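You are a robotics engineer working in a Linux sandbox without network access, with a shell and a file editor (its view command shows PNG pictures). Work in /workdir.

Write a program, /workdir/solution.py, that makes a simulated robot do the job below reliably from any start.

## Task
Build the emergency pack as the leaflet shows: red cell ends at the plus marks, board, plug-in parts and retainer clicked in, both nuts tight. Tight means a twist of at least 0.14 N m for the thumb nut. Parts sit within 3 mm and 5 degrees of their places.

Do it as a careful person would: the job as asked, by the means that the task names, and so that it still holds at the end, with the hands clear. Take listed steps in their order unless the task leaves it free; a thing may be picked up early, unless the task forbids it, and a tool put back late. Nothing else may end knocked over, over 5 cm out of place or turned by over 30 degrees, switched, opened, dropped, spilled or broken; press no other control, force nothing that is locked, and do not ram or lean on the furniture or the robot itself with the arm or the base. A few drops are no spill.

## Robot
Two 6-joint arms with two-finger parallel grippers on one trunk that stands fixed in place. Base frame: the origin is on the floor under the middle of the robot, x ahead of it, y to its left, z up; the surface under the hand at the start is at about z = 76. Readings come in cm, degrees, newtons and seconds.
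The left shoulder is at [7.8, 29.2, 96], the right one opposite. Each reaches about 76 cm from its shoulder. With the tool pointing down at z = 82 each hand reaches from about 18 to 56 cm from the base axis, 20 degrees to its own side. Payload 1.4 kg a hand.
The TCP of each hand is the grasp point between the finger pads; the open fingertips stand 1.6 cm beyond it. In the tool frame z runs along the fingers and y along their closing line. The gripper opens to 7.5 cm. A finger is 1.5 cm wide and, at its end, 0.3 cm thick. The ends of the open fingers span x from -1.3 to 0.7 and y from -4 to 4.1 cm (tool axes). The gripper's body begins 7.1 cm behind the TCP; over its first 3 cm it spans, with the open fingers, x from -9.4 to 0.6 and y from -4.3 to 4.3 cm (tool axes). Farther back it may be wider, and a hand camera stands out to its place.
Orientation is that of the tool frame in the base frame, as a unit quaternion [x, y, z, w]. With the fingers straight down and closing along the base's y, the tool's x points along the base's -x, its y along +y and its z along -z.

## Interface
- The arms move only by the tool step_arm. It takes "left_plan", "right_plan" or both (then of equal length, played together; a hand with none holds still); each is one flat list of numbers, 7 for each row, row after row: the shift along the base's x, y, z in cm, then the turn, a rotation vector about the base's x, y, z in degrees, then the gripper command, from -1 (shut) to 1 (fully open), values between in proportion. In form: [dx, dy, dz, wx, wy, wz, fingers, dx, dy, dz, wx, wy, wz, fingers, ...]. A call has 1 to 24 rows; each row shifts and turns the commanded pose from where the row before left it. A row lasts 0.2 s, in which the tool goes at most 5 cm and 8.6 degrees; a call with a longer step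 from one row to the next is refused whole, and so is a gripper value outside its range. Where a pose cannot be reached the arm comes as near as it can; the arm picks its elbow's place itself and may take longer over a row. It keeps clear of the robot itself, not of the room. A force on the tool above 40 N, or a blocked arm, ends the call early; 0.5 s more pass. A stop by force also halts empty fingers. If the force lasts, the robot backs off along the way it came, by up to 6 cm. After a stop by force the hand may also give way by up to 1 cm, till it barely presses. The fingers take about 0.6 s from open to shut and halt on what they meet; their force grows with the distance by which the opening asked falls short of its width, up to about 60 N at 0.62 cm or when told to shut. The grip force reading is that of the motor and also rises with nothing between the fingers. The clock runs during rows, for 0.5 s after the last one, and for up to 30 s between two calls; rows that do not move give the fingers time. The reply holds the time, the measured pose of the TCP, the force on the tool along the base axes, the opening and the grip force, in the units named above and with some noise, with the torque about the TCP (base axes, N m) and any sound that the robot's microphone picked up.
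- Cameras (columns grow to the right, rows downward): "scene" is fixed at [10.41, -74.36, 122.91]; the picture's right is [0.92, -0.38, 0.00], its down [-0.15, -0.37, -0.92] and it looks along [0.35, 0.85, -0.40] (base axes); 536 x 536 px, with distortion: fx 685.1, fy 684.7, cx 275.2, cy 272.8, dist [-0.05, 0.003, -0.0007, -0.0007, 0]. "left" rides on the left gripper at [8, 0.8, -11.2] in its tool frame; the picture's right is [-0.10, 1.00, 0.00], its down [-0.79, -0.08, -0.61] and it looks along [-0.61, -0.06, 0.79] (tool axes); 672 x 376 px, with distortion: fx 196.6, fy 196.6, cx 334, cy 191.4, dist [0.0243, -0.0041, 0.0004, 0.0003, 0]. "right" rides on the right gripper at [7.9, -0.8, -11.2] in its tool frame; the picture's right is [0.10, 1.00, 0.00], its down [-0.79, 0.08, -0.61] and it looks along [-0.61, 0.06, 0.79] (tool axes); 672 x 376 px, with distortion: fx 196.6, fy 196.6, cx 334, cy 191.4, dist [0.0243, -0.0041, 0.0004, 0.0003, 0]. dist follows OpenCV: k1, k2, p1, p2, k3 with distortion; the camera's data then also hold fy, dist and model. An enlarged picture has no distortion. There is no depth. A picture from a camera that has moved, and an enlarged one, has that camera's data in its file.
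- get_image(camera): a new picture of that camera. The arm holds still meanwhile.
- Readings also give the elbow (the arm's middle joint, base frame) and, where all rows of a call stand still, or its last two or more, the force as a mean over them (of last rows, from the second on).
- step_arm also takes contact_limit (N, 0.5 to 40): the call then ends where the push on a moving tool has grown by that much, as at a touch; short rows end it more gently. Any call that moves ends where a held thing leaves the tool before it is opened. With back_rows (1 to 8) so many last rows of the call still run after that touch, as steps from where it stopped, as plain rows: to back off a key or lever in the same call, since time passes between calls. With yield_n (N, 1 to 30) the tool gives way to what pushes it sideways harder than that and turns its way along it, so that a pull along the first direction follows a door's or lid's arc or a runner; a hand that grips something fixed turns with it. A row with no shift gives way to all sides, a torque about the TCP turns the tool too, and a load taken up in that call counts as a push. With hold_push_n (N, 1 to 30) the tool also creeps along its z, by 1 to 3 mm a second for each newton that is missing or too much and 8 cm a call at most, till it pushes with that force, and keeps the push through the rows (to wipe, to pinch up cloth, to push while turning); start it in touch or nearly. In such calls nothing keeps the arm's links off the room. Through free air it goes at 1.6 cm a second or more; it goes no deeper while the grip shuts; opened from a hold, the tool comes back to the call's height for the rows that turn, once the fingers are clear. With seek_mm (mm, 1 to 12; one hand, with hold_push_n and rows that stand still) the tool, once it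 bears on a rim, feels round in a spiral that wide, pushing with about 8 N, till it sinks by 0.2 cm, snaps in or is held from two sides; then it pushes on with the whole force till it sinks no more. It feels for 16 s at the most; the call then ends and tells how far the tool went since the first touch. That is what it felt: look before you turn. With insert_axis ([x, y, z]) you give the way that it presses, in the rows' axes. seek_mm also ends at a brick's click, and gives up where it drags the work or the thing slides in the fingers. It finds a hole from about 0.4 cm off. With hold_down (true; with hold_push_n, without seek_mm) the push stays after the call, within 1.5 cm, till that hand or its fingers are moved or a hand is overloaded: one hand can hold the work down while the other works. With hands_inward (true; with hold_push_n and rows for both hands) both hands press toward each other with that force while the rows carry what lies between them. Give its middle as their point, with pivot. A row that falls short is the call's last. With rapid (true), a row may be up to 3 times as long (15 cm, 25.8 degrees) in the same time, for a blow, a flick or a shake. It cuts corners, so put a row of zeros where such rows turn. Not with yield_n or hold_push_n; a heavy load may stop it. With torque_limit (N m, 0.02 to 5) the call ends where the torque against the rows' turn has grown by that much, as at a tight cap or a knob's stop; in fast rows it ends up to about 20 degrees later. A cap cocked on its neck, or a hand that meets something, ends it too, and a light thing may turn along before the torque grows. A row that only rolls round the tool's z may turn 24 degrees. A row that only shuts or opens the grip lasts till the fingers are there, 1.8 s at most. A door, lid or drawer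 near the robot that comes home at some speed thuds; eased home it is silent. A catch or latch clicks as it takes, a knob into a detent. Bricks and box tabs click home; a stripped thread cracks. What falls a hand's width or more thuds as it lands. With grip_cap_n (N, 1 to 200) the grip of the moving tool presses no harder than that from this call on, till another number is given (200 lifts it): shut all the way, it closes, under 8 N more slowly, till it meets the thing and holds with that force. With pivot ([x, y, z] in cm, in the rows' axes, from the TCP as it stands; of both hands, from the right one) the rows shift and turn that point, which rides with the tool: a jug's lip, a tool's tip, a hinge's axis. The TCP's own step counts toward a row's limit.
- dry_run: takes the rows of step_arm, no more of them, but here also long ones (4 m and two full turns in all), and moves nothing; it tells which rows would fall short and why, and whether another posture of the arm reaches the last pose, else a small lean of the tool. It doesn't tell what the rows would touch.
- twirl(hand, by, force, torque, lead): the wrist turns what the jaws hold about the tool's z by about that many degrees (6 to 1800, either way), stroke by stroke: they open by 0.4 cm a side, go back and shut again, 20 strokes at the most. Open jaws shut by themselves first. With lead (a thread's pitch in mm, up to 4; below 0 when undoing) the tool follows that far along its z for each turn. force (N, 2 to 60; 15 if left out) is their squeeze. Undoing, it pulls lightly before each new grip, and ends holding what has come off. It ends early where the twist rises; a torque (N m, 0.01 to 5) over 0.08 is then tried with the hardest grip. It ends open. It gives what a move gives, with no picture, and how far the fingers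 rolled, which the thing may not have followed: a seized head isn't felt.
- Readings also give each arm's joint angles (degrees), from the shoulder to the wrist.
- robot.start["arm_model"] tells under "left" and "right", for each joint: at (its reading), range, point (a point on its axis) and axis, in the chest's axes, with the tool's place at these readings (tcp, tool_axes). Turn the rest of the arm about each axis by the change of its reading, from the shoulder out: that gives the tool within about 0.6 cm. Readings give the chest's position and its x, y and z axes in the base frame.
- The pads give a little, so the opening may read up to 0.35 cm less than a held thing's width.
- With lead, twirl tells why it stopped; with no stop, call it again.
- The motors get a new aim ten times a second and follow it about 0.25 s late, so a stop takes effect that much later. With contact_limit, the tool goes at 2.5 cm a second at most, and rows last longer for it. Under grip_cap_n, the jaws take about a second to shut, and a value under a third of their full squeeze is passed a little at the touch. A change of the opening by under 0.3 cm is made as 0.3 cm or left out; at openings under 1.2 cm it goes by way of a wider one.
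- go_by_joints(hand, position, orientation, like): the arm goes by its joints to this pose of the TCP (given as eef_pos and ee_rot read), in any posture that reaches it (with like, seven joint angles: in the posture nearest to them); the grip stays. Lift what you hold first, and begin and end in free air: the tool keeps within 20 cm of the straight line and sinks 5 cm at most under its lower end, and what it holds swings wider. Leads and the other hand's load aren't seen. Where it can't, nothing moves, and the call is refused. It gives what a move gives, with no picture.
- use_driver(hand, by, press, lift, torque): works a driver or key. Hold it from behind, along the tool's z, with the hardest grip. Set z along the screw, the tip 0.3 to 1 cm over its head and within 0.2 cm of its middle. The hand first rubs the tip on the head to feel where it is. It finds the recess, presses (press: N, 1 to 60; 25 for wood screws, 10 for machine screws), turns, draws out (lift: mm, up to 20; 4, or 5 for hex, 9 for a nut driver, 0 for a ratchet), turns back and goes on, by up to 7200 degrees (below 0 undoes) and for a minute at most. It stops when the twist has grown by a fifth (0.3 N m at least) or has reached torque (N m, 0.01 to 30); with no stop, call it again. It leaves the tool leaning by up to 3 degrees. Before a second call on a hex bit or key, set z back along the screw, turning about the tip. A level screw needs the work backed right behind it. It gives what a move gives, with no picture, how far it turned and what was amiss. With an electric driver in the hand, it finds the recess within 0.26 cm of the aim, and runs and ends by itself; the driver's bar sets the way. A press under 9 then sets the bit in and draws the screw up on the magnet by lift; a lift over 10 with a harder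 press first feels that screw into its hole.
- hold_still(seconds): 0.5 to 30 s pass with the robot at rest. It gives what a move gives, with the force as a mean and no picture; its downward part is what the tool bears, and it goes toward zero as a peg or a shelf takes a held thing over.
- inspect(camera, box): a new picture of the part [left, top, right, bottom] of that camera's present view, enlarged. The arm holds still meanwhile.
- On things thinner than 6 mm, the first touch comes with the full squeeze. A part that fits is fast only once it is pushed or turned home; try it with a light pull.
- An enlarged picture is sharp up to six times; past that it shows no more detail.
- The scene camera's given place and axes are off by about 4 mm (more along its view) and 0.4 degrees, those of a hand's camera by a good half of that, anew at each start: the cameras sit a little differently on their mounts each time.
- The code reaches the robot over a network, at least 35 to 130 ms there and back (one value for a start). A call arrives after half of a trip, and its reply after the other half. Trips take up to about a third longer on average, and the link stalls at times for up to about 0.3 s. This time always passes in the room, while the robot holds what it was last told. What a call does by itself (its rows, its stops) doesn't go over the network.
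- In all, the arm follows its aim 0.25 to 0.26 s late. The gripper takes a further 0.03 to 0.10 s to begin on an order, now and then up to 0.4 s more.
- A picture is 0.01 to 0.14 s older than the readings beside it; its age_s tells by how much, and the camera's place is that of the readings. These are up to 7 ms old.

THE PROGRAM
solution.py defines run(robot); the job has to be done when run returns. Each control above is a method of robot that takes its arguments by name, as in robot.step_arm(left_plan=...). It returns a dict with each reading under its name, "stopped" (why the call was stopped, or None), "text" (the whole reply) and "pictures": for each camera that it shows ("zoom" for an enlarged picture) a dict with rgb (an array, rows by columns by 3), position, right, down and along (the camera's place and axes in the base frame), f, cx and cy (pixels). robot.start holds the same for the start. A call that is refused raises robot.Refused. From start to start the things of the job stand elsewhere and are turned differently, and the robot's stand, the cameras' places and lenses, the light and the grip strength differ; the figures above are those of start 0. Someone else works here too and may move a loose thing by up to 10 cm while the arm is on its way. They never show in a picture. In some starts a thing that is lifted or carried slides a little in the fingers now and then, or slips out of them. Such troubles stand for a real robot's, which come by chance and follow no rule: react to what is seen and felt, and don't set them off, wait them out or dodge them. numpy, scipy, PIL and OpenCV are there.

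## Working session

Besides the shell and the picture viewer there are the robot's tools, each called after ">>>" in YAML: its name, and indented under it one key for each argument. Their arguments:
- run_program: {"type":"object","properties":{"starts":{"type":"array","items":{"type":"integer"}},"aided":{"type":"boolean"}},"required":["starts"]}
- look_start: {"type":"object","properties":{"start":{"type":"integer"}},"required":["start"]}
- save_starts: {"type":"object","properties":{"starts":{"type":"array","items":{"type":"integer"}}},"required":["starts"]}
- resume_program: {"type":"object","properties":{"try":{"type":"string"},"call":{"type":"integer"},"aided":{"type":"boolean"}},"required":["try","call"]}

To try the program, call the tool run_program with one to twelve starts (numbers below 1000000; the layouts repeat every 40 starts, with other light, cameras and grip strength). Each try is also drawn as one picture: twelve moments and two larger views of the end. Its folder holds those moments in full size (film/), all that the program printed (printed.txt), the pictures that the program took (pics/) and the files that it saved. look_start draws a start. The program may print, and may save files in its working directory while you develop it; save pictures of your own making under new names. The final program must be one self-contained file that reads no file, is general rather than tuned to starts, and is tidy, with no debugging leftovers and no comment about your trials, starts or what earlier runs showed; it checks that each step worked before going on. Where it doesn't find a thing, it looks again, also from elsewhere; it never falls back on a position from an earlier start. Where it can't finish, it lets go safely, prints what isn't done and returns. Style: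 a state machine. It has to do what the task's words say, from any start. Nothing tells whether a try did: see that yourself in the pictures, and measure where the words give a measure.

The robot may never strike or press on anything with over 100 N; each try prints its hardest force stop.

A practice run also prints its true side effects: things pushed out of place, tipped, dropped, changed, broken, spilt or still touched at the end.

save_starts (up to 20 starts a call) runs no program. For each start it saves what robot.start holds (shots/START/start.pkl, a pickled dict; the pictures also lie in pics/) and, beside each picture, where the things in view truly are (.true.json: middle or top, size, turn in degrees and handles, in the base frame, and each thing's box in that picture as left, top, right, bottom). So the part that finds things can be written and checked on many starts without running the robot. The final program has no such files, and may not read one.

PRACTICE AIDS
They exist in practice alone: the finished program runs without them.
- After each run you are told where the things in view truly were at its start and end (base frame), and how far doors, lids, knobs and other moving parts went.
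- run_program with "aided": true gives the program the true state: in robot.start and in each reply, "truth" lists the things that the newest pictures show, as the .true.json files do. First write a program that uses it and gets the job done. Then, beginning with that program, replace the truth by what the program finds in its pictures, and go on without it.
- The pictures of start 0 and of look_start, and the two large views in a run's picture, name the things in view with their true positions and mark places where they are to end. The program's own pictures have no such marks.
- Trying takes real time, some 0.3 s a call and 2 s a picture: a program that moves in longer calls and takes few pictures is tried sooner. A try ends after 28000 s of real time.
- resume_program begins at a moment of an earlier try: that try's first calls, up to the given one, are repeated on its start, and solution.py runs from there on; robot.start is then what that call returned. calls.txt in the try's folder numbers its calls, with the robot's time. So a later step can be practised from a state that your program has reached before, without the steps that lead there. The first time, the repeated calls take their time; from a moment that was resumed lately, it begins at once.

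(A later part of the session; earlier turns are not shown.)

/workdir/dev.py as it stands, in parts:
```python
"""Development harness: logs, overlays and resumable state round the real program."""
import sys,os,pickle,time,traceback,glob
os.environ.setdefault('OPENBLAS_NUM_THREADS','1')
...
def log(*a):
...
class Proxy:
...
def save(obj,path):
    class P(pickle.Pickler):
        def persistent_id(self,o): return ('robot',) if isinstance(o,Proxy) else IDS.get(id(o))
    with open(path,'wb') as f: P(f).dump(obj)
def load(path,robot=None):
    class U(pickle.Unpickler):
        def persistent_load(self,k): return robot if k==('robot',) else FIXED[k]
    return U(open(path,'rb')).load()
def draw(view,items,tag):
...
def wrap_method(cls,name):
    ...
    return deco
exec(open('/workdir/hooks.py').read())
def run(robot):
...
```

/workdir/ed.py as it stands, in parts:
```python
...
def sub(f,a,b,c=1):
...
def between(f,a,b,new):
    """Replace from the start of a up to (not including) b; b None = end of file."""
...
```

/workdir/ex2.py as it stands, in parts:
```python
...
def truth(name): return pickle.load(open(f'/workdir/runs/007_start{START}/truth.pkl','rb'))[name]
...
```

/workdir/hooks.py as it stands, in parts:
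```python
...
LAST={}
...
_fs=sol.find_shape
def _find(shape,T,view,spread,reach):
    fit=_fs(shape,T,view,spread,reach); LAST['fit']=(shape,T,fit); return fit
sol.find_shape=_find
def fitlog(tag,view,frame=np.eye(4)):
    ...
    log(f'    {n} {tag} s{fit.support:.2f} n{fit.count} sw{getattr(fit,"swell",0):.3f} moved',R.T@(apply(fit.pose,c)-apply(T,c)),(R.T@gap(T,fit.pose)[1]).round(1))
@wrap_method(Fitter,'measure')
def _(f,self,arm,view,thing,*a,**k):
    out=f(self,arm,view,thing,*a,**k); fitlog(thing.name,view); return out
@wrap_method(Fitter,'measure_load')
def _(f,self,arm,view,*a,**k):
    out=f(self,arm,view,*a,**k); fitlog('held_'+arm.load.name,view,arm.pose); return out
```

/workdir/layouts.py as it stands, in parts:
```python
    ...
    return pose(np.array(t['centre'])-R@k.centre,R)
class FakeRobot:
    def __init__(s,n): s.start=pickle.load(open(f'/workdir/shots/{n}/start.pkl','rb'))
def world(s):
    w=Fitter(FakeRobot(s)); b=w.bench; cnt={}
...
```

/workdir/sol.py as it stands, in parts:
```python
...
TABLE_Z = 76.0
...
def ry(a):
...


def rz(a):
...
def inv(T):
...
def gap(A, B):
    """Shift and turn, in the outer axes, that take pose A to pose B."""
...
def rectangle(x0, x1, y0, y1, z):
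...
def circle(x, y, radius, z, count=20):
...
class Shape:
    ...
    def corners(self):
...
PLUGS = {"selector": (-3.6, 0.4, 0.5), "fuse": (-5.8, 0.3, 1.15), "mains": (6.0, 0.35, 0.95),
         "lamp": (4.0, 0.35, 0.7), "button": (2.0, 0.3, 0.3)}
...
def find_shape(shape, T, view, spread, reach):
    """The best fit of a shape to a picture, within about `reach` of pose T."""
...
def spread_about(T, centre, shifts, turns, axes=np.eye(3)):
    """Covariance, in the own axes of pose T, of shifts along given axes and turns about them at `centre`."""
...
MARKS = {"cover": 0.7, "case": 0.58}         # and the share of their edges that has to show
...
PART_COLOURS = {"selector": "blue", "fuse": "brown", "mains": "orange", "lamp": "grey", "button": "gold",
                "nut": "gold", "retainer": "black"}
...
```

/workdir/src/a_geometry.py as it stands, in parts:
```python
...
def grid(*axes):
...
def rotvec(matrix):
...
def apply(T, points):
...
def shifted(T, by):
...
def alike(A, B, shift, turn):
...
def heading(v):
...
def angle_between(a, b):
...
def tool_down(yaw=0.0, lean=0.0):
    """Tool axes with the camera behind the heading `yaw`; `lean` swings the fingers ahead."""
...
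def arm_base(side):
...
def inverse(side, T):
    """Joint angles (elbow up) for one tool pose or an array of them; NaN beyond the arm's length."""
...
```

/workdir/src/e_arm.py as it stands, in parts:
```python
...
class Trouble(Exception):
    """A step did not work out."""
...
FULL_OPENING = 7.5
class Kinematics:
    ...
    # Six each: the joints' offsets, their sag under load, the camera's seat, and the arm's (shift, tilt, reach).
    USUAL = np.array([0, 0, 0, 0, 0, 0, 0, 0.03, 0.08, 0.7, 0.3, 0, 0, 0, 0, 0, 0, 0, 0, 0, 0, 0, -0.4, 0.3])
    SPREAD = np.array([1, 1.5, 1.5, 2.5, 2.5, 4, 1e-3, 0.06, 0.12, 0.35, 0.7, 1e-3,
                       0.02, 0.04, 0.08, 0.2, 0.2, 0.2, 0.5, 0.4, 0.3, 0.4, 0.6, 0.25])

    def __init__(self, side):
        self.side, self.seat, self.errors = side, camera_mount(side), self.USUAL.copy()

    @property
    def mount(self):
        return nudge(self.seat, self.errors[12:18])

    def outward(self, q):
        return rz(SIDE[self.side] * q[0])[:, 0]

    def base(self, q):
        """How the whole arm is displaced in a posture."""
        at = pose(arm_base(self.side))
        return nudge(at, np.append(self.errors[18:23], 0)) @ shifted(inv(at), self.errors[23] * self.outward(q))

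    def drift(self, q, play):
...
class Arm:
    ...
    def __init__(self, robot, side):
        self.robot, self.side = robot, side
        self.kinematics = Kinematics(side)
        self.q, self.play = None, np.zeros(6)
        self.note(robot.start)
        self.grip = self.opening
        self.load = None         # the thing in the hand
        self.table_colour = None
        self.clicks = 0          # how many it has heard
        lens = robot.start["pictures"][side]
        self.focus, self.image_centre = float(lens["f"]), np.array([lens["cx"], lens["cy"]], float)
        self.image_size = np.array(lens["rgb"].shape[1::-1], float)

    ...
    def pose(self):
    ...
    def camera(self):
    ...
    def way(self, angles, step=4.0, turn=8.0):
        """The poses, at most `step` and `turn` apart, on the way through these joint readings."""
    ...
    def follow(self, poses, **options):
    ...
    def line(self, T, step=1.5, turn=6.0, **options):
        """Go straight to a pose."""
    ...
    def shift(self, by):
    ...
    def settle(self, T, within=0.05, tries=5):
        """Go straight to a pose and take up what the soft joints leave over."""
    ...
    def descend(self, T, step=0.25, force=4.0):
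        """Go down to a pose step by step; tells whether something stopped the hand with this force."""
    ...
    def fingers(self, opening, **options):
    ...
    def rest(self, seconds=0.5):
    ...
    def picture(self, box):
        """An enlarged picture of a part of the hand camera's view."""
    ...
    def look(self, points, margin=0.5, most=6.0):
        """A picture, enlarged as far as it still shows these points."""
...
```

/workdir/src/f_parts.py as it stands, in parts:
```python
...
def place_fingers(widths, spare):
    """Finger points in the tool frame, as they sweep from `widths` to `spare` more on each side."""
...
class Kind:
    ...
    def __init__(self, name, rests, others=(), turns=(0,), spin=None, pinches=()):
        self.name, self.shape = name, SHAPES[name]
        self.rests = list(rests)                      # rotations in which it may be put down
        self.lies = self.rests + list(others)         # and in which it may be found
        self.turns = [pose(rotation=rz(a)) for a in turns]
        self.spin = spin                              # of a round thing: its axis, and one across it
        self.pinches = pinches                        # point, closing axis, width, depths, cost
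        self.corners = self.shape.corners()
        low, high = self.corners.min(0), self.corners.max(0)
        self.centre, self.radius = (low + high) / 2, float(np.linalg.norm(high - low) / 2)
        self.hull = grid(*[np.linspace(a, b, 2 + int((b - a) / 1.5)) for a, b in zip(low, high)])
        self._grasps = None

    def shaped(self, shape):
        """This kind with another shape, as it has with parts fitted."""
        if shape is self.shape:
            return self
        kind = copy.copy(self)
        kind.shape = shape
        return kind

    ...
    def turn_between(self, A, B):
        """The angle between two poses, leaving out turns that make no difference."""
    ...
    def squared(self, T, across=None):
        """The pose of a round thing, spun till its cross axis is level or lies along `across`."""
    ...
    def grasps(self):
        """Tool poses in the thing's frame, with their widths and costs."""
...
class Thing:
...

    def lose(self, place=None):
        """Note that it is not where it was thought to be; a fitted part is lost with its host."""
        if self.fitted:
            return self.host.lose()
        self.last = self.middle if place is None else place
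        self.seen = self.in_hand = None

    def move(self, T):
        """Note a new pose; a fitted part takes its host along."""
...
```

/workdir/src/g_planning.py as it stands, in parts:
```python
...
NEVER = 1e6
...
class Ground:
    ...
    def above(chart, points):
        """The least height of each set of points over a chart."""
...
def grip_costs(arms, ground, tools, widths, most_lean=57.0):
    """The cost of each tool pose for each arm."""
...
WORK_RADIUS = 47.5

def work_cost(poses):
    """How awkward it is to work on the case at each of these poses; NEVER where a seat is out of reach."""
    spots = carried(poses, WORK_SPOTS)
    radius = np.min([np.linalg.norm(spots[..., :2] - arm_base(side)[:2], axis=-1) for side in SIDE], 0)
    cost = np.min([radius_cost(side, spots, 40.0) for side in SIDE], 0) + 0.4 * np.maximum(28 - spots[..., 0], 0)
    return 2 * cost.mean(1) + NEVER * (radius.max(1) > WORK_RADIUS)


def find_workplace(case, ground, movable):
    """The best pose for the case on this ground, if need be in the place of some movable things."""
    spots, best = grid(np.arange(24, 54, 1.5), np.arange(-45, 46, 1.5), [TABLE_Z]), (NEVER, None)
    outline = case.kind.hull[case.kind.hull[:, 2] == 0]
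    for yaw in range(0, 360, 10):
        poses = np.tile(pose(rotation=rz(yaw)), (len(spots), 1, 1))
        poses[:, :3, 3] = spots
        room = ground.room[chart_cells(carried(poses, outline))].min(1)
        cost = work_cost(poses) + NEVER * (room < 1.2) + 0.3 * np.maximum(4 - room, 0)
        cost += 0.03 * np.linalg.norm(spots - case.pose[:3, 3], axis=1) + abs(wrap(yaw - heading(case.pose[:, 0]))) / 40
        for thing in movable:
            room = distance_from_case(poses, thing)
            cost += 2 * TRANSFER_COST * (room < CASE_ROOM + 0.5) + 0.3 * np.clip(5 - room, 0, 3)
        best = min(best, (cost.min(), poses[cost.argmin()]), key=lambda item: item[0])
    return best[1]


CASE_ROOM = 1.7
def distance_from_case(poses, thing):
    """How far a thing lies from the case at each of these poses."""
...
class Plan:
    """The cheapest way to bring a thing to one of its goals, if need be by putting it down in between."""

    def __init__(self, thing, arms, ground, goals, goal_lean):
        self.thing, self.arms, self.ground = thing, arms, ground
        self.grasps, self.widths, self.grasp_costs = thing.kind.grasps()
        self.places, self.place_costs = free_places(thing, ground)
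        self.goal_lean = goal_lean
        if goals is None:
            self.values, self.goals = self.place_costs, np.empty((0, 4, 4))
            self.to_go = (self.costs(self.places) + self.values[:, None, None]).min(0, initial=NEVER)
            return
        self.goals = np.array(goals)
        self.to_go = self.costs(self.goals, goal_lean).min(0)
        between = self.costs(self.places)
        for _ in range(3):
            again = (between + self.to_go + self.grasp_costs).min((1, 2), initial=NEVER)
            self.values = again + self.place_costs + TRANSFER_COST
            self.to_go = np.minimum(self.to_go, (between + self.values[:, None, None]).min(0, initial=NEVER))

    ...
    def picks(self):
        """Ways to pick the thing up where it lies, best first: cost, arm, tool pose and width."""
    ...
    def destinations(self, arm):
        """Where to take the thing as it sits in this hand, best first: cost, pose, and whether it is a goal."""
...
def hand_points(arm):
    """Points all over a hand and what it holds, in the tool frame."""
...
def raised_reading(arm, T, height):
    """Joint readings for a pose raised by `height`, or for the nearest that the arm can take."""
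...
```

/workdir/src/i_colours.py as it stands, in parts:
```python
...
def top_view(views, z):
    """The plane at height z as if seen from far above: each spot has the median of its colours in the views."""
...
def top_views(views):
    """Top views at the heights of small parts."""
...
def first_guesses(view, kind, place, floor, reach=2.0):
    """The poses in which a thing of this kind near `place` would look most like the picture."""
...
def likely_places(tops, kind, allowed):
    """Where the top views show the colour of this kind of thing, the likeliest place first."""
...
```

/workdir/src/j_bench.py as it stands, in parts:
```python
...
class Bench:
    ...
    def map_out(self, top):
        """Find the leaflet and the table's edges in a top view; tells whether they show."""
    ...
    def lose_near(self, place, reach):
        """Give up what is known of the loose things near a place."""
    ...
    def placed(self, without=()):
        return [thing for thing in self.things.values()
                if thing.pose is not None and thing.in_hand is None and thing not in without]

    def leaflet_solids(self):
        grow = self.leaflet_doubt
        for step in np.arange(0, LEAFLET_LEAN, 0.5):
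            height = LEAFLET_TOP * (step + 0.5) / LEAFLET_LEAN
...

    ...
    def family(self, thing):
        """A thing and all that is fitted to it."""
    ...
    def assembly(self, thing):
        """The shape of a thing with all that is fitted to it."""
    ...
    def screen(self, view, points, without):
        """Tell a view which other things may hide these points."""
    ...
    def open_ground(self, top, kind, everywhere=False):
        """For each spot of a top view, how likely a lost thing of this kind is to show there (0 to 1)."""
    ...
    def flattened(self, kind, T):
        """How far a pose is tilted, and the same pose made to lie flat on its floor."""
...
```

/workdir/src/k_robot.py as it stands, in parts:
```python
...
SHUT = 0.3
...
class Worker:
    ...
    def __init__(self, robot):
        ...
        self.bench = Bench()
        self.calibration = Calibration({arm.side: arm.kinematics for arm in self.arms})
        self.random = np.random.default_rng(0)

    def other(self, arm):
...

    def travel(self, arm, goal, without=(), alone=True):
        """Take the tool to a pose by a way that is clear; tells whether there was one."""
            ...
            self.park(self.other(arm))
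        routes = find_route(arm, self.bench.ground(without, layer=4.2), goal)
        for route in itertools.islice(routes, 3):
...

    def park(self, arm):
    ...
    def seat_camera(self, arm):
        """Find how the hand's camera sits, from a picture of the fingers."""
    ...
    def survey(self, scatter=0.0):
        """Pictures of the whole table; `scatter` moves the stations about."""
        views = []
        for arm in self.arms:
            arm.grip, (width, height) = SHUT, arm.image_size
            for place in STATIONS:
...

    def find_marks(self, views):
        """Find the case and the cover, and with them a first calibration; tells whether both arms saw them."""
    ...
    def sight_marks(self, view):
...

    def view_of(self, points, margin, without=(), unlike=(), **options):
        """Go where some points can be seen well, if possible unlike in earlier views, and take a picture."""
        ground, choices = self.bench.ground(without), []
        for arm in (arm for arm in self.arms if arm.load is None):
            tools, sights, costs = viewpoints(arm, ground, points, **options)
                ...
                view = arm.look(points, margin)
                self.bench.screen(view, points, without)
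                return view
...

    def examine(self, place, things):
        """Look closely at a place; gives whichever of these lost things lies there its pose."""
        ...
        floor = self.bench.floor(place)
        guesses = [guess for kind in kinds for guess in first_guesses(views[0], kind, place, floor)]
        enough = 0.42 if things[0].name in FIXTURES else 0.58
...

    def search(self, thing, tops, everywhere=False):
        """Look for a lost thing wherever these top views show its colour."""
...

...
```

```bash
cd /workdir && cat h_e1.py; ls runs; grep -h -E "probe|eased|truth in|heard" runs/0{17,18,19,20,21}*/log.txt | cut -c1-260 | tail -50
```

```text
exec(open('/workdir/exh.py').read())
ENTRY={'board':0.8,'cell':0.8,'retainer':0.6,'cover':1.35,'nut':1.05}
def body_pictures():
    arm=w.arms[1]; out=[]
    for yaw,op in ((0,0.3),(-65,0.3),(-65,7.5),(25,7.5),(25,2.5),(115,2.5)):
        arm.grip=op; w.travel(arm,pose([32,-34,94],tool_down(yaw))); arm.rest(1)
        out.append((r.inspect(camera='scene',box=[130,40,536,446])['pictures']['zoom'],arm.pose,arm.opening))
    pickle.dump(out,open('body.pkl','wb'))
try:
  if eval(open('/workdir/cfg.txt').read()).get('body'): body_pictures()
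  for name in eval(open('/workdir/cfg.txt').read())['parts']:
    th=TH[name]
    for trial in range(4):
        if th.fitted: break
        P=plan_for(th,eval(open('/workdir/cfg.txt').read()).get('lean',{}).get(name,20))
        arm=next((a for a in w.arms if a.load is th),None) or take(th,P)
        turn=carry(arm,P)
        if turn is None: mark('PUT'); continue
        e=ENTRY.get(th.kind.name,0.7)
        w.line_up(arm,turn,e+0.6); w.line_up(arm,turn,e+0.3,0.1); log('  rel',rel(arm,turn)); mark('LINED')
        if th.kind.name=='nut':
            log('  contact',arm.descend(th.home@turn@inv(th.in_hand),0.15),rel(arm,turn),arm.force); mark('ON')
            for k in range(3):
                arm.note(r.twirl(hand=arm.side,by=1800,force=15,torque=0.2,lead=0.8)); log('  ',rel(arm,turn),arm.force,arm.opening)
            arm.grip=arm.opening
        else: probe(arm,turn,most=26 if th.name!='cover' else 12)
        w.let_go(arm); w.rise(arm,3); th.fitted=True
        snap(arm,apply(th.pose,th.kind.hull)); truth_rel(th); mark('DONE')
except Exception: log(traceback.format_exc())
job.state=None
001_start0
003_start0
004_start0
005_start16
006_start0
006_start11
006_start16
006_start3
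007_start0
007_start12
007_start16
007_start3
008_start0
009_start0
009_start12
010_start0
011_start16
012_start0
012_start1
012_start13
012_start14
012_start16
012_start19
012_start2
012_start5
012_start7
012_start9
013_start0
013_start16
013_start7
014_start0
015_start0
016_start0
017_start0
018_start0
019_start0
020_start0
021_start0
022_start0
023_start1
023_start10
023_start13
023_start14
023_start19
023_start2
023_start5
023_start9
   #339 step_arm {} F [3.6, 2.3, 12.5] o 2.1 z 78.71 | heard: snap
  probe 0.99:0 0.92:-0 0.80:1 0.65:0 0.50:0 0.21:0 0.19:0 0.09:5 0.06:5 0.05:6 0.04:5 -0.03:8 -0.06:9 -0.08:12 -0.18:13 -0.22:17 -0.29:20 -0.35:22 -0.45:25 -0.50:26 -0.55:28 -0.71:31 | xy [ 0.15 -0.34] F [ 5.2  1.3 30.9]
  eased [-0.09 -0.08 -0.04] [-0.1 -1.9  2.3]
  truth in case board [4.4 0.1 1.7] want [ 4.4  -0.    1.55] yaw 0.0 tilt 0 case [39.1, 5.8, 78.5] -90.0
   #459 step_arm {} F [-1.7, 0.1, 16.3] o 1.29 z 79.43 | heard: snap
  probe 0.91:2 0.78:-0 0.58:1 0.51:2 0.33:1 0.16:1 0.14:3 0.09:4 0.06:11 0.05:9 0.01:12 -0.00:14 -0.17:17 -0.21:21 -0.24:24 -0.29:26 -0.40:28 -0.60:29 -0.87:31 | xy [-0.6 -0.3] F [-1.3 -1.8 30.9]
  eased [-0.15  0.05  0.02] [-2.  -0.2  2.1]
  truth in case selector [0.8 0.  1.9] want [ 0.8 -0.   1.8] yaw 1.0 tilt 0 case [39.1, 5.8, 78.5] -90.0
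   #544 step_arm {} F [-0.7, -2.4, 20.3] o 2.59 z 79.37 | heard: snap
  probe 0.92:1 0.81:0 0.67:1 0.54:1 0.34:1 0.22:1 0.11:2 0.05:7 0.03:7 -0.01:9 -0.03:10 -0.06:15 -0.12:17 -0.25:21 -0.30:24 -0.35:27 -0.51:29 -0.71:29 -0.89:31 | xy [-0.5  -0.28] F [ 0.1 -5.2 31.3]
  eased [-0.13  0.15 -0.05] [-0.4 -1.   1.1]
  truth in case fuse [-1.4 -0.1  1.9] want [-1.4  0.   1.8] yaw 181.0 tilt 0 case [39.2, 5.8, 78.5] -90.0
   #691 step_arm {} F [1.4, -1.7, 18.3] o 2.2 z 79.5 | heard: snap
  probe 0.85:-1 0.69:-1 0.64:0 0.52:1 0.26:0 0.14:0 0.12:5 0.10:6 0.07:6 0.02:10 0.00:10 -0.03:13 -0.07:15 -0.21:17* | xy [ 0.25 -0.01] F [ 3.4 -3.7 17.4]
  eased [ 0.16 -0.03 -0.03] [-1.5  0.8  1.8]
  truth in case mains [10.4  0.   1.9] want [10.4 -0.   1.9] yaw 181.0 tilt 0 case [39.2, 5.8, 78.5] -90.0
   #797 step_arm {} F [-0.4, 0.3, 10.0] o 1.68 z 79.77 | heard: snap
  probe 0.96:-1 0.85:0 0.75:0 0.68:2 0.55:0 0.27:0 0.16:1 0.13:4 0.11:8 0.11:7 0.04:12 -0.07:10* | xy [ 0.17 -0.01] F [-4.   2.5  9.5]
  eased [ 0.15 -0.03 -0.01] [-8.1  5.7  2.5]
  truth in case lamp [8.4 0.  1.9] want [ 8.4 -0.   1.9] yaw 181.0 tilt 0 case [39.2, 5.8, 78.5] -90.0
   #907 step_arm {} F [0.5, -3.4, 21.2] o 0.94 z 80.07 | heard: snap
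  probe 0.94:2 0.76:0 0.70:2 0.62:2 0.58:6 0.56:8 0.54:11 0.51:10 0.46:11 0.45:14 0.38:19 0.34:20 0.29:23 -0.14:22* | xy [ 0.34 -0.1 ] F [ 1.4 -4.4 21.5]
  eased [ 0.27 -0.15  0.13] [-1.6  0.6  0.8]
  truth in case button [ 6.4  -0.11  2.6 ] want [6.4 0.  2.6] yaw 4.0 tilt 0 case [39.2, 5.8, 78.5] -89.0
  probe 1.02:-0 0.95:0 0.84:0 0.61:0 0.47:-2 0.38:-0 0.18:1 -0.05:0 -0.19:0 -0.33:-0 -0.39:2 -0.44:6 -0.48:8 -0.51:11 -0.53:11 -0.57:17 -0.63:19 -0.68:22 -0.78:26 -0.85:28 | xy [-0.12 -0.27] F [ 0.5  1.2 27.9]
  eased [-0.01  0.01 -0.45] [0.9 0.4 1.6]
  truth in case cell 1 [-10.21  -0.22   1.5 ] want [-10.3   -0.01   1.13] yaw 0.0 tilt 3 case [39.3, 6.1, 81.7] -89.0
```

View /workdir/start0/pics/000_scene.png

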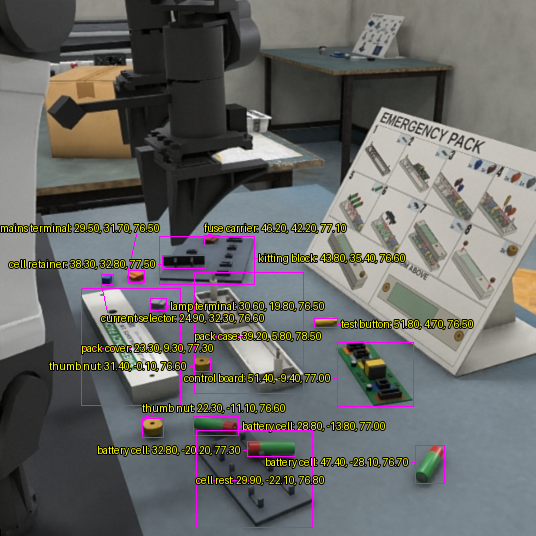

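```bash
cd /workdir && cat > src/l_handling.py <<'EOF'


# ---------------------------------------------------------------- handling

SPARE = 0.22
PINCH = np.array([0.085, 0.0, 1.35])
SHOWN = 0.52                 # the share of a thing's edges that has to show
CLICKING = ("board", "retainer", *PLUGS)

# How high above its seat a part begins to enter, and from how high the seat shows under it.
ENTRY = {"board": 0.8, "cell": 0.8, "retainer": 0.6, "cover": 1.35, "nut": 1.05, **dict.fromkeys(PLUGS, 0.7)}
OVERVIEW = {"cover": 4.7, "nut": 3.6}
SEATED = 0.35


class BadGrip(Trouble):
    """The held thing has to be put down and taken anew."""


class Fitter(Worker):
    """Picks things up, puts them down and fits them."""

    def hover(self, arm, tool, least=3.0, alone=True):
        """Go above a tool pose, clear of what stands round it; tells whether there was a way."""
        ground = self.bench.ground()
        height = max(least, 0.6 - ground.above(ground.near, apply(tool, hand_points(arm))))
        return self.travel(arm, arm.kinematics.tool(raised_reading(arm, tool, height), arm.play), alone)

    def rise(self, arm, height):
        arm.follow(arm.way([raised_reading(arm, arm.pose, height)], 1.0))

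    def measure(self, arm, view, thing, shift, turn):
        """Correct the pose of a thing on the bench from a picture."""
        self.bench.screen(view, apply(thing.pose, thing.kind.hull), self.bench.family(thing))
        if arm.load is not None:
            view.screens.append((arm.load.kind.shape, inv(arm.kinematics.mount) @ arm.load.in_hand, 0.06))
        fit = find_shape(self.bench.assembly(thing), thing.pose, view, self.bench.spread(thing, shift, turn), 2 * shift)
        if fit.support < SHOWN:
            thing.lose()
            raise Trouble(f"the {thing.name} is not where it was")
        thing.move(fit.pose)

    def measure_load(self, arm, view):
        """Find from a picture how the held thing sits in the hand."""
        thing, tool = arm.load, view.camera @ inv(arm.kinematics.mount)
        shape, pinch = self.bench.assembly(thing), apply(tool, PINCH)
        self.bench.screen(view, apply(tool @ thing.gripped, thing.kind.hull), [])

        def fit_near(held, slide, reach):
            T = tool @ held
            spread = spread_about(T, pinch, [slide, 0.04, 0.8 * slide], [1.0, 5.0, 1.5], tool[:3, :3])
            spread[5, 5] += 16 * (thing.kind.name == "button")
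            return find_shape(shape, T, view, spread, reach)

        fit = fit_near(thing.gripped, 0.15, 0.4)
        if fit.support < 0.72:
            slid = max((fit_near(pose(PINCH, ry(pitch)) @ pose(-PINCH) @ thing.gripped, 0.6, 1.2)
                        for pitch in (0, -10, 10, -22, 22)), key=lambda found: found.support)
            if slid.support > max(fit.support + 0.06, SHOWN + 0.06):
                fit, thing.gripped = slid, inv(tool) @ slid.pose
        if fit.support < SHOWN:
            raise BadGrip(f"the {thing.name} does not show in the hand")
        thing.in_hand = inv(tool) @ fit.pose

    def load_points(self, arm):
        return apply(arm.pose @ arm.load.in_hand, arm.load.kind.hull)

    def check_load(self, arm, beside=np.empty((0, 3)), margin=0.8):
        """Look at the held thing and at some points beside it, and make sure that it has not slid; gives the view."""
        thing = arm.load
        arm.rest()
        view, before = arm.look(np.vstack([self.load_points(arm), beside]), margin), thing.in_hand
        self.measure_load(arm, view)
        slide = np.linalg.norm(apply(thing.in_hand, thing.kind.centre) - apply(before, thing.kind.centre))
        if slide > 0.45 or thing.kind.turn_between(before, thing.in_hand) > 8:
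            raise Trouble(f"the {thing.name} has slid in the hand")
        return view

    def pick(self, arm, thing, grasp, width):
        """Take a thing by a grasp; tells whether there was a way to it."""
        kind = thing.kind
        arm.grip = min(width + 2.0, FULL_OPENING)
        if not self.hover(arm, kind.squared(thing.pose) @ grasp):
            return False
        arm.rest()
        before = thing.middle
        self.measure(arm, arm.look(apply(thing.pose, kind.hull), 1.0), thing, 0.3, 3.0)
        if np.linalg.norm(thing.middle - before) > 0.7:
            raise Trouble(f"the {thing.name} has been moved")
        tool = kind.squared(thing.pose) @ grasp
        arm.grip = min(width + 2 * SPARE + 0.1, FULL_OPENING)
        ground = self.bench.ground()
        clear = 0.4 - ground.above(ground.near, apply(tool, place_fingers(width, SPARE)))
        arm.settle(shifted(tool, max(clear, 0.8) * Z))
        if arm.descend(tool, 0.5):
            if arm.pose[2, 3] > tool[2, 3] + 0.3:
                self.bench.lose_near(thing.middle, 2.0)
                raise Trouble(f"the fingers meet something beside the {thing.name}")
            arm.shift(0.15 * Z)
        arm.fingers(0.0)
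        if not -0.4 < arm.opening - width < 0.2:
            arm.fingers(min(max(arm.opening, width) + 0.7, FULL_OPENING))
            thing.lose()
            raise Trouble(f"the fingers did not close on the {thing.name}")
        thing.seen = kind.squared(thing.pose) if kind.name == "cell" else thing.pose
        off = inv(arm.pose) @ kind.squared(thing.pose) @ grasp
        snapped = pose(apply(off, PINCH) * [1, 0, 1], ry(rotvec(off)[1])) @ pose(-PINCH)
        thing.in_hand = thing.gripped = snapped @ inv(off) @ inv(arm.pose) @ thing.pose
        arm.load, arm.load_width = thing, arm.opening
        self.rise(arm, 3.0)
        arm.rest()
        self.measure_load(arm, arm.look(self.load_points(arm), 0.8))
        return True

    def let_go(self, arm):
        thing = arm.load
        thing.seen, thing.in_hand, arm.load = arm.pose @ thing.in_hand, None, None
        arm.fingers(min(arm.opening + 0.7, FULL_OPENING))

    def set_down(self, arm, place):
        """Put the held thing on the table below the hand."""
        thing, shown = arm.load, True
        try:
            self.check_load(arm)
        except BadGrip:
            shown = False
        tool = place @ inv(thing.in_hand)
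        arm.settle(shifted(tool, (0.6 if shown else 1.8) * Z), 0.1)
        arm.descend(shifted(tool, -0.6 * Z))
        if shown and arm.pose[2, 3] > tool[2, 3] + 0.45:
            self.bench.lose_near(place[:3, 3], thing.kind.radius + 10)
            raise Trouble(f"something lies under the {thing.name}")
        self.let_go(arm)
        thing.seen = self.bench.flattened(thing.kind, thing.seen)[1]
        if not shown:
            thing.lose()
        self.rise(arm, 3.0)

    def reach_seat(self, arm, aim):
        """Go where the held part and its seat both show; tells whether there was a way."""
        thing = arm.load
        asides = [0.0] if thing.name != "cover" else sorted((-7.0, 7.0), key=lambda y: abs(apply(aim, y * Y)[0] - 33))
        return any(self.hover(arm, aim @ pose(y * Y) @ inv(thing.in_hand), OVERVIEW.get(thing.kind.name, 3.0))
                   for y in asides)

    def line_up(self, arm, aim, height, shift):
        """Look at the held part and its host, and bring the part above its aim, which is given from its seat."""
        thing = arm.load
        view = self.check_load(arm, apply(thing.home, thing.kind.hull * [1, 1, 0]), 1.5)
        self.measure(arm, view, thing.host, shift, 3 * shift)
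        tool = thing.home @ aim @ inv(thing.in_hand)
        if np.linalg.norm(gap(arm.pose, tool)[0][:2]) > 0.4:
            arm.line(shifted(tool, max(arm.pose[2, 3] - tool[2, 3], height) * Z))
        arm.settle(shifted(tool, height * Z), 0.04)

    def push(self, arm, z, entry, most):
        """Push down, gently at first, for the tool to get to height z; tells whether something clicked."""
        free, clicks = arm.force[2], arm.clicks
        for _ in range(50):
            left, force = arm.pose[2, 3] - z, arm.force[2] - free
            if arm.clicks > clicks or force > np.interp(left, [SEATED, entry], [most, min(most, 8)]) or left < -0.7:
                break
            arm.shift(-Z * (0.25 if force > 12 else 0.15))
        for _ in range(8):
            if arm.force[2] - free > 2.5:
                arm.shift(Z * (arm.force[2] - free) / 25)
        return arm.clicks > clicks

    def enter(self, arm, aim):
        """Put the held part into its seat; tells how high above it it stopped, and whether it clicked."""
        thing, name = arm.load, arm.load.kind.name
        if name in OVERVIEW:
            self.line_up(arm, aim, ENTRY[name] + 0.35, 0.3)
        else:
            self.line_up(arm, aim, ENTRY[name] + 0.6, 0.3)
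            self.line_up(arm, aim, ENTRY[name] + 0.25, 0.1)
        tool, clicked = thing.home @ aim @ inv(thing.in_hand), False
        if name in CLICKING:
            clicked = self.push(arm, tool[2, 3], ENTRY[name], 26.0)
        else:
            arm.descend(shifted(tool, (0.15 if name == "cell" else -0.3) * Z), 0.15)
        return arm.pose[2, 3] - tool[2, 3], clicked

    def touch(self, arm, point, most_lean, alone=True):
        """Bring the shut fingertips just above a point on top of something."""
        ground = self.bench.ground()
        turns = grid(range(0, 360, 15), range(0, most_lean + 1, 10))
        outward = heading(point - arm_base(arm.side))
        tools = np.array([pose(point, rz(outward) @ ry(-lean) @ tool_down(yaw)) @ pose(-PINCH - 0.25 * Z)
                          for yaw, lean in turns])
        costs = grip_costs([arm], ground, pose(0.6 * Z) @ tools, np.zeros(len(tools)))[0]
        arm.grip = SHUT
        for k in np.argsort(costs)[:4]:
            if costs[k] < NEVER and self.hover(arm, tools[k], 3.0, alone):
                return tools[k]
        return None

    def press(self, thing, most):
        """Press a part that stands in its seat with the shut fingertips; gives the arm, and whether it clicked."""
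        top = thing.kind.corners[thing.kind.corners[:, 2] > thing.kind.corners[:, 2].max() - 0.05].mean(0)
        for arm in sorted(self.arms, key=lambda arm: np.linalg.norm(thing.middle - arm_base(arm.side))):
            before = apply(thing.pose, top)
            tool = self.touch(arm, before, 20)
            if tool is not None:
                arm.rest()
                self.measure(arm, arm.look(apply(thing.pose, thing.kind.hull), 1.5), thing.host, 0.3, 1.0)
                tool = shifted(tool, apply(thing.pose, top) - before)
                arm.settle(shifted(tool, 0.8 * Z))
                clicked = self.push(arm, tool[2, 3], 0.9, most)
                self.rise(arm, 3.0)
                return arm, clicked
        raise Trouble(f"no hand can press the {thing.name}")

    def misfit(self, arm, thing):
        """Look at a part in its seat: the shift and the angle by which it is off; None if it doesn't show there."""
        arm.rest()
        view = arm.look(apply(thing.pose, thing.kind.hull), 1.5)
        self.measure(arm, view, thing.host, 0.2, 1.0)
        self.bench.screen(view, apply(thing.pose, thing.kind.hull), [thing])
        spread = spread_about(thing.pose, thing.middle, [0.06, 0.06, 0.4], [2.0, 2.0, 2.0])
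        fit = find_shape(thing.kind.shape, thing.pose, view, spread, 0.5)
        if fit.support < SHOWN:
            return None
        return apply(fit.pose, thing.kind.centre) - thing.middle, thing.kind.turn_between(fit.pose, thing.pose)
EOF
cat > src/m_job.py <<'EOF'


# ------------------------------------------------------------ state machine

class State(enum.Enum):
    SURVEY = enum.auto()         # look the table over
    CALIBRATE = enum.auto()      # find the arms' errors
    LOCATE = enum.auto()         # find the things whose places are not known
    CHOOSE = enum.auto()         # decide what to move next, and how
    PICK = enum.auto()
    CARRY = enum.auto()
    SET_DOWN = enum.auto()       # on the table: out of the way, or for another grip
    INSERT = enum.auto()
    PRESS = enum.auto()          # a part that stands in its seat but has not clicked
    SCREW = enum.auto()
    CHECK = enum.auto()          # look at the part just fitted
    RECOVER = enum.auto()        # get the hands out of a step that failed
    FINISH = enum.auto()


LEAFLET_STEPS = [["board"], ["selector", "fuse"], ["mains", "lamp", "button"], ["cell 1"], ["cell 2"], ["cell 3"],
                 ["retainer"], ["cover"], ["nut 1"], ["nut 2"]]
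SEARCH_ORDER = ["cover", "case", "board", "block", "rest", "cell 1", "cell 2", "cell 3", "nut 1", "nut 2", "selector",
                "button", "mains", "fuse", "retainer", "lamp"]
GOAL_LEAN = {"nut": 2.0, "case": 45.0, "cover": 30.0, "cell": 30.0}

# Shifts and turns with which a part is tried, one after the other, when it meets the rim of its seat.
FEELERS = [(0, 0, 0), (0, 0, 0), (0.15, 0, 0), (-0.15, 0, 0), (0, 0.15, 0), (0, -0.15, 0), (0, 0, 0.15), (0, 0, -0.15)]
MOST_TROUBLES, MOST_MOVES = 40, 90


class Job:
    """The state machine: each state is a method, which gives the next state."""

    def __init__(self, robot):
        self.worker = Fitter(robot)
        self.bench = self.worker.bench
        self.state = State.SURVEY
        self.views = []              # pictures of the table as it is now
        self.searches = 0            # rounds of the present search
        self.thing = self.plan = self.arm = self.place = None
        self.regrip = False          # whether the held thing has to be put down
        self.failed_grips = []       # tool poses at which a pick went wrong
        self.attempts = 0            # at the present seat
        self.clicked = False
        self.troubles, self.moves = [], 0

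    def step(self):
        try:
            self.state = getattr(self, self.state.name.lower())()
        except (Trouble, self.worker.refused) as trouble:
            self.troubles.append(str(trouble))
            self.regrip = self.regrip or isinstance(trouble, BadGrip)
            self.state = State.RECOVER if len(self.troubles) < MOST_TROUBLES else State.FINISH

    def survey(self):
        for arm in self.worker.arms:
            self.worker.seat_camera(arm)
        for scatter in (0, 1, 1):
            self.views += self.worker.survey(scatter)
            if self.worker.find_marks(self.views) and self.bench.map_out(top_view(self.views, TABLE_Z)):
                return State.CALIBRATE
        self.troubles.append("the case, the cover or the leaflet was not found")
        return State.FINISH

    def calibrate(self):
        shown, calibration = {}, self.worker.calibration
        for arm in reversed(self.worker.arms):
            shown.update(self.worker.calibrate(arm))
        for view in dict.fromkeys([view for view, _ in calibration.sightings] + self.views):
            self.worker.sight_marks(view)
        for view in self.views:
            view.camera = calibration.camera(view.posture)
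        self.bench.leaflet_doubt = 0.7
        if not self.bench.map_out(top_view(self.views, TABLE_Z)):
            self.views = []
            return State.SURVEY
        for name in MARKS:
            if not shown.get(name):
                self.bench.things[name].lose()
        self.worker.calibrated = True
        return State.LOCATE

    def locate(self):
        """One round of the search: near where a thing was, else all over the table, at last also on other things."""
        lost = sorted(self.bench.lost(), key=lambda thing: SEARCH_ORDER.index(thing.name))
        if not lost or self.searches == 4:
            for thing in lost:
                thing.missing = True
            self.views, self.searches = [], 0
            return State.CHOOSE
        self.searches += 1
        if self.searches > 1:
            self.views = self.views[-30:] + self.worker.survey(1.0)
        tops = top_views(self.views) if self.views else None
        for thing in lost:
            if thing.pose is None and thing.last is not None and self.searches < 4:
                self.worker.search_near(thing, self.searches > 1)
            if thing.pose is None and tops:
                self.worker.search(thing, tops, self.searches > 2)
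        return State.LOCATE

    def choose(self):
        if self.bench.lost():
            return State.LOCATE
        steps = [[self.bench.things[name] for name in step] for step in LEAFLET_STEPS]
        step = next((step for step in steps if not all(thing.fitted for thing in step)), None)
        self.moves += 1
        if step is None or self.moves > MOST_MOVES or self.bench.case.missing:
            return State.FINISH
        self.arm = next((arm for arm in self.worker.arms if arm.load is not None), None)
        if self.bench.case.in_hand is None:
            self.bench.case.seen = self.bench.flattened(self.bench.case.kind, self.bench.case.seen)[1]
        for self.plan in self.plans([thing for thing in step if not thing.fitted]):
            self.thing = self.plan.thing
            if self.arm is None and self.untried(self.plan.picks()):
                return State.PICK
            if self.arm is not None and self.arm.load is self.thing and self.plan.destinations(self.arm):
                return State.CARRY
        raise Trouble(f"there is no way to go on with the {step[0].name}")

    def plans(self, parts):
        """Plans for the next move, the most useful first."""
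        bench, case = self.bench, self.bench.case
        loose = [thing for thing in bench.placed() if thing.host is not None and not thing.fitted]
        site = case.pose
        if case.in_hand is not None or work_cost(case.pose[None], 0.5)[0] >= NEVER:
            site = find_workplace(case, bench.ground(bench.family(case) + loose), loose)
            if site is None:
                raise Trouble("there is no room for the case within reach")
            parts = [case]
        in_the_way = [thing for thing in loose if distance_from_case(site[None], thing)[0] < CASE_ROOM]
        if parts == [case] and in_the_way:
            parts = []
            yield from (self.plan_for(thing, None, site) for thing in in_the_way if self.arm is None)
        for part in parts:
            if self.arm is None:
                self.swap_twins(part, loose, site)
            if not part.missing and (self.arm is None or self.arm.load is part and not self.regrip):
                yield self.plan_for(part, [site] if part is case else [part.home @ T for T in part.kind.turns], site)
        if self.arm is not None:
            yield self.plan_for(self.arm.load, None, site)
            return
        for thing in bench.neighbours([part for part in parts or in_the_way if not part.missing], loose):
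            yield self.plan_for(thing, None, site)

    def plan_for(self, thing, goals, site):
        """A plan to bring a thing to one of its goals, or out of the way; it keeps the case's site free."""
        reserved = None if thing is self.bench.case else apply(site, rectangle(-15.5, 15.5, -4.4, 4.4, 0))
        ground = self.bench.ground(self.bench.family(thing), reserved)
        return Plan(thing, self.bench.assembly(thing), self.worker.arms, ground, goals,
                    GOAL_LEAN.get(thing.kind.name, 20.0))

    def swap_twins(self, part, loose, site):
        """Of the loose things of a part's kind, let the handiest one stand for it."""
        twins = [thing for thing in loose if thing.kind is part.kind]
        if twins and twins != [part]:
            goals = [part.home @ T for T in part.kind.turns]
            twin = min(twins, key=lambda twin: min(
                (cost for cost, *_ in self.untried(self.plan_for(twin, goals, site).picks())), default=NEVER))
            part.seen, twin.seen = twin.seen, part.seen
            part.missing, twin.missing = twin.missing, part.missing

    def untried(self, picks):
        """The best few of some picks that are unlike each other and unlike those that failed."""
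        chosen = []
        for pick in picks[:400]:
            earlier = self.failed_grips + [(arm, tool) for _, arm, tool, _ in chosen]
            if len(chosen) < 5 and not any(arm is pick[1] and alike(tool, pick[2], 0.8, 9) for arm, tool in earlier):
                chosen.append(pick)
        return chosen

    def pick(self):
        for _, self.arm, tool, width in self.untried(self.plan.picks()):
            self.failed_grips.append((self.arm, tool))
            if self.worker.pick(self.arm, self.thing, inv(self.thing.kind.squared(self.thing.pose)) @ tool, width):
                self.failed_grips, self.attempts = [], 0
                return State.CARRY
        raise Trouble(f"no arm gets to the {self.thing.name}")

    def carry(self):
        arm, thing = self.arm, self.thing
        for _, place, final in self.plan.destinations(arm)[:12]:
            if final and thing.host is not None:
                if self.worker.reach_seat(arm, place):
                    self.place = inv(thing.home) @ place
                    return State.INSERT
            elif self.worker.hover(arm, place @ inv(thing.in_hand), 2.0):
                self.place = place
                return State.SET_DOWN
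        raise BadGrip(f"there is no way to take the {thing.name} on")

    def set_down(self):
        self.worker.set_down(self.arm, self.place)
        self.regrip = False
        return State.CHOOSE

    def insert(self):
        arm, thing = self.arm, self.thing
        if self.attempts == len(FEELERS):
            raise BadGrip(f"the {thing.name} does not go in")
        x, y, turn = FEELERS[self.attempts]
        self.attempts += 1
        left, self.clicked = self.worker.enter(arm, pose([x, y, 0], rz(math.degrees(turn / thing.kind.reach))) @ self.place)
        if thing.kind.name == "nut":
            return State.SCREW
        if left > SEATED and not self.clicked:
            self.worker.rise(arm, OVERVIEW.get(thing.kind.name, 3.0) - left)
            return State.CARRY
        self.worker.let_go(arm)
        thing.seat, thing.fitted = thing.seat @ self.place, True
        self.attempts = 0
        self.worker.rise(arm, 3.0)
        return State.PRESS if thing.kind.name in CLICKING and not self.clicked else State.CHECK

    def press(self):
        self.attempts += 1
        self.arm, self.clicked = self.worker.press(self.thing, 34.0)
        return State.CHECK if self.clicked or self.attempts == 2 else State.PRESS

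    def screw(self):
        raise NotImplementedError

    def check(self):
        thing = self.thing
        misfit = self.worker.misfit(self.arm, thing)
        return State.CHOOSE

    def recover(self):
        for arm in self.worker.arms:
            arm.rest()
            if arm.load is not None and arm.opening < arm.load_width - 0.4:
                arm.load.lose(arm.pose[:3, 3])
                arm.load, self.regrip = None, False
            if arm.pose[2, 3] < TABLE_Z + 10:
                self.worker.rise(arm, 4.0)
        return State.CHOOSE if self.worker.calibrated else State.SURVEY

    def finish(self):
        for arm in self.worker.arms:
            self.worker.park(arm)


def run(robot):
    job = Job(robot)
    while job.state is not None:
        job.step()
EOF
cat > tmp/e.py <<'EOF'
from ed import *
sub('k_robot.py','''        self.random = np.random.default_rng(0)
''','''        self.calibrated = False
        self.random = np.random.default_rng(0)
        self.refused = robot.Refused
''')
sub('k_robot.py','def travel(self, arm, goal, without=(), alone=True):','def travel(self, arm, goal, alone=True):')
sub('k_robot.py','self.bench.ground(without, layer=4.2)','self.bench.ground(layer=4.2)')
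sub('k_robot.py','''        views = []
        for arm in self.arms:
            arm.grip, (width''','''        views = []
        for arm in self.free_arms():
            arm.grip, (width''')
sub('k_robot.py','''    def travel(self''','''    def free_arms(self):
        return [arm for arm in self.arms if arm.load is None]

    def travel(self''')
sub('k_robot.py','for arm in (arm for arm in self.arms if arm.load is None):','for arm in self.free_arms():')
sub('k_robot.py','def view_of(self, points, margin, without=(), unlike=(), **options):','def view_of(self, points, margin, unlike=(), **options):')
sub('k_robot.py','ground, choices = self.bench.ground(without), []','ground, choices = self.bench.ground(), []')
sub('k_robot.py','self.bench.screen(view, points, without)','self.bench.screen(view, points, [])')
sub('k_robot.py','first_guesses(views[0], kind, place, floor)]','first_guesses(views[0], kind, place, floor, 2.0 + (radius > 6))]')
between('k_robot.py','    def search(self',None,'''    def search(self, thing, tops, everywhere, near=None):
        """Look for a lost thing wherever these top views show its colour."""
        colour = PART_COLOURS.get(thing.kind.name)
        places = likely_places(tops, thing.kind, self.bench.open_ground(tops[0], thing.kind, everywhere))
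        for place in (place for place in places if near is None or np.linalg.norm((place - near)[:2]) < 18):
            same = [other for other in self.bench.lost()
                    if other is not thing and colour and PART_COLOURS.get(other.kind.name) == colour]
            with contextlib.suppress(OutOfSight):
                if thing.pose is None:
                    self.examine(place, [thing] + same)

    def search_near(self, thing, everywhere):
        """Look for a lost thing round the place where it last was."""
        views, points = [], circle(*thing.last[:2], 8 + thing.kind.radius, TABLE_Z + 1, 8)
        with contextlib.suppress(OutOfSight):
            for _ in range(3):
                views.append(self.view_of(points, 5.0, unlike=views, distances=(29, 36, 45)))
        if views:
            self.search(thing, top_views(views), everywhere, thing.last)
''')
sub('e_arm.py','''        self.load = None         # the thing in the hand
''','''        self.load = None         # the thing in the hand
        self.load_width = 0.0
''')
sub('f_parts.py','''        kind.shape = shape
''','''        kind.shape, kind._grasps = shape, None
''')
sub('f_parts.py','''        self.hull = grid(''','''        self.reach = float(np.linalg.norm(self.corners[self.corners[:, 2] < 0.2, :2], axis=1).max())     # of its foot
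        self.hull = grid(''')
sub('f_parts.py','''    def lose(self''','''    @property
    def held(self):
        return self.host.held if self.fitted else self.in_hand is not None

    def lose(self''')
sub('j_bench.py','if thing.pose is not None and thing.in_hand is None and thing not in without]','if thing.pose is not None and not thing.held and thing not in without]')
sub('j_bench.py','''    def leaflet_solids(self''','''    def neighbours(self, things, among):
        """Those of some things that lie close to these, the nearest first."""
        points = np.vstack([np.full((1, 2), NEVER)] + [apply(thing.pose, thing.kind.hull)[:, :2] for thing in things])
        apart = {other: cKDTree(points).query(apply(other.pose, other.kind.hull)[:, :2])[0].min()
                 for other in among if other not in things}
        return [other for other in sorted(apart, key=apart.get) if apart[other] < 5]

    def leaflet_solids(self''')
sub('g_planning.py','def work_cost(poses):','def work_cost(poses, slack):')
sub('g_planning.py','(radius.max(1) > WORK_RADIUS)','(radius.max(1) > WORK_RADIUS + slack)')
sub('g_planning.py','cost = work_cost(poses) +','cost = work_cost(poses, -0.7) +')
sub('g_planning.py','def __init__(self, thing, arms, ground, goals, goal_lean):','def __init__(self, thing, shape, arms, ground, goals, goal_lean):')
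sub('g_planning.py','= thing.kind.grasps()','= thing.kind.shaped(shape).grasps()')
# dev
sub('/workdir/dev.py',"with open(path,'wb') as f: P(f).dump(obj)","with gzip.open(path,'wb',compresslevel=1) as f: P(f).dump(obj)")
sub('/workdir/dev.py',"return U(open(path,'rb')).load()","return U((gzip.open if open(path,'rb').read(2)==b'\\x1f\\x8b' else open)(path,'rb')).load()")
sub('/workdir/dev.py',"import sys,os,","import gzip,sys,os,")
sub('/workdir/layouts.py',"class FakeRobot:\n","class FakeRobot:\n    Refused=KeyError\n")
EOF
PYTHONPATH=. python3 tmp/e.py
cat >> hooks.py <<'EOF'
EOF
python3 - <<'EOF'
s=open('/workdir/hooks.py').read()
i=s.index("@wrap_method(Fitter,'measure')")
s=s[:i]+'''@wrap_method(Fitter,'measure')
def _(f,self,arm,view,thing,*a,**k):
    try: return f(self,arm,view,thing,*a,**k)
    finally: fitlog(thing.name,view)
@wrap_method(Fitter,'measure_load')
def _(f,self,arm,view,*a,**k):
    th=arm.load; before=th.in_hand; LAST['all']=[]
    try: return f(self,arm,view,*a,**k)
    finally:
        tool=view.camera@inv(arm.kinematics.mount); A=LAST.pop('all'); fit=next((x for x in A if np.allclose(x.pose,tool@th.in_hand)),A[0])
        LAST['fit']=(LAST['fit'][0],tool@before,fit); fitlog('held_'+th.name,view,arm.pose)
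        if len(A)>1: log('      wide',np.array([x.support for x in A]))
@wrap_method(Fitter,'misfit')
def _(f,self,arm,thing):
    out=f(self,arm,thing); fitlog('seat_'+thing.name,LAST['view']); log('   misfit',out); truth_rel(self.bench,thing); return out
def truth_rel(b,th):
    r=ROBOT[0]
    if not r.truth: return
    c=r.truth['case'][0]; C=pose([c['centre'][0],c['centre'][1],76],rz(c['yaw'])); want=apply(inv(b.case.pose)@th.home,th.kind.centre)
    L=[(apply(inv(C),t['centre']),t) for t in r.truth[th.kind.name]]; p,t=min(L,key=lambda x:np.linalg.norm(x[0]-want))
    log('   truth in case',th.name,p,'want',want,'yaw',t['yaw']-c['yaw'],'tilt',t['tilt'],'case',c['centre'],c['yaw'])
def tilt(T): return round(angle_between(T[:3,2],-Z)),round(heading(T[:3,1]))
@wrap_method(Fitter,'pick')
def _(f,self,arm,th,grasp,width):
    tool=th.kind.squared(th.pose)@grasp; log('  pick',arm.side,th.name,th.middle,f'width {width:.2f} lean/y',tilt(tool),'q',inverse(arm.side,tool).round())
    out=f(self,arm,th,grasp,width); log('   ->',out,'opening',arm.opening); return out
@wrap_method(Fitter,'hover')
def _(f,self,arm,tool,*a):
    if arm.load: log('  hover',arm.side,tool[:3,3],'lean/y',tilt(tool),'q',inverse(arm.side,tool).round())
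    return f(self,arm,tool,*a)
TRACE=[None]
@wrap_method(Arm,'shift')
def _(f,self,by):
    c=self.clicks; f(self,by)
    if TRACE[0] is not None: TRACE[0].append((self.pose[2,3],self.force[2],self.clicks-c))
def traced(tag,z0,f,arm,*a,**k):
    TRACE[0]=[]; f0=arm.force[2]
    try: out=f(*a,**k); return out
    finally: log('   '+tag,' '.join(f'{z-z0:.2f}:{F-f0:.0f}'+'*'*c for z,F,c in TRACE[0])); TRACE[0]=None
@wrap_method(Fitter,'push')
def _(f,self,arm,z,*a): return traced('push',z,f,arm,self,arm,z,*a)
@wrap_method(Arm,'descend')
def _(f,self,T,*a,**k): return traced('descend',T[2,3],f,self,self,T,*a,**k)
@wrap_method(Fitter,'enter')
def _(f,self,arm,aim):
    out=f(self,arm,aim); log('   entered',out); return out
@wrap_method(Job,'step')
def _(f,self):
    n=len(self.troubles); f(self)
    for t in self.troubles[n:]: log('  TROUBLE',t)
    if self.worker.calibrated: self.worker.calibration.sightings={}
'''
s=s.replace("fit=_fs(shape,T,view,spread,reach); LAST['fit']=(shape,T,fit); return fit","fit=_fs(shape,T,view,spread,reach); LAST['fit']=(shape,T,fit); LAST['view']=view; LAST.get('all',[]).append(fit); return fit")
open('/workdir/hooks.py','w').write(s)
EOF
python3 build.py && echo "{'stop':['SCREW'],'limit':1500}" > cfg.txt && python3 -c "import dev"; df -h /workdir | tail -1
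```

```text
2550 lines
/dev/vda        252G  5.1G   77G   7% /
```

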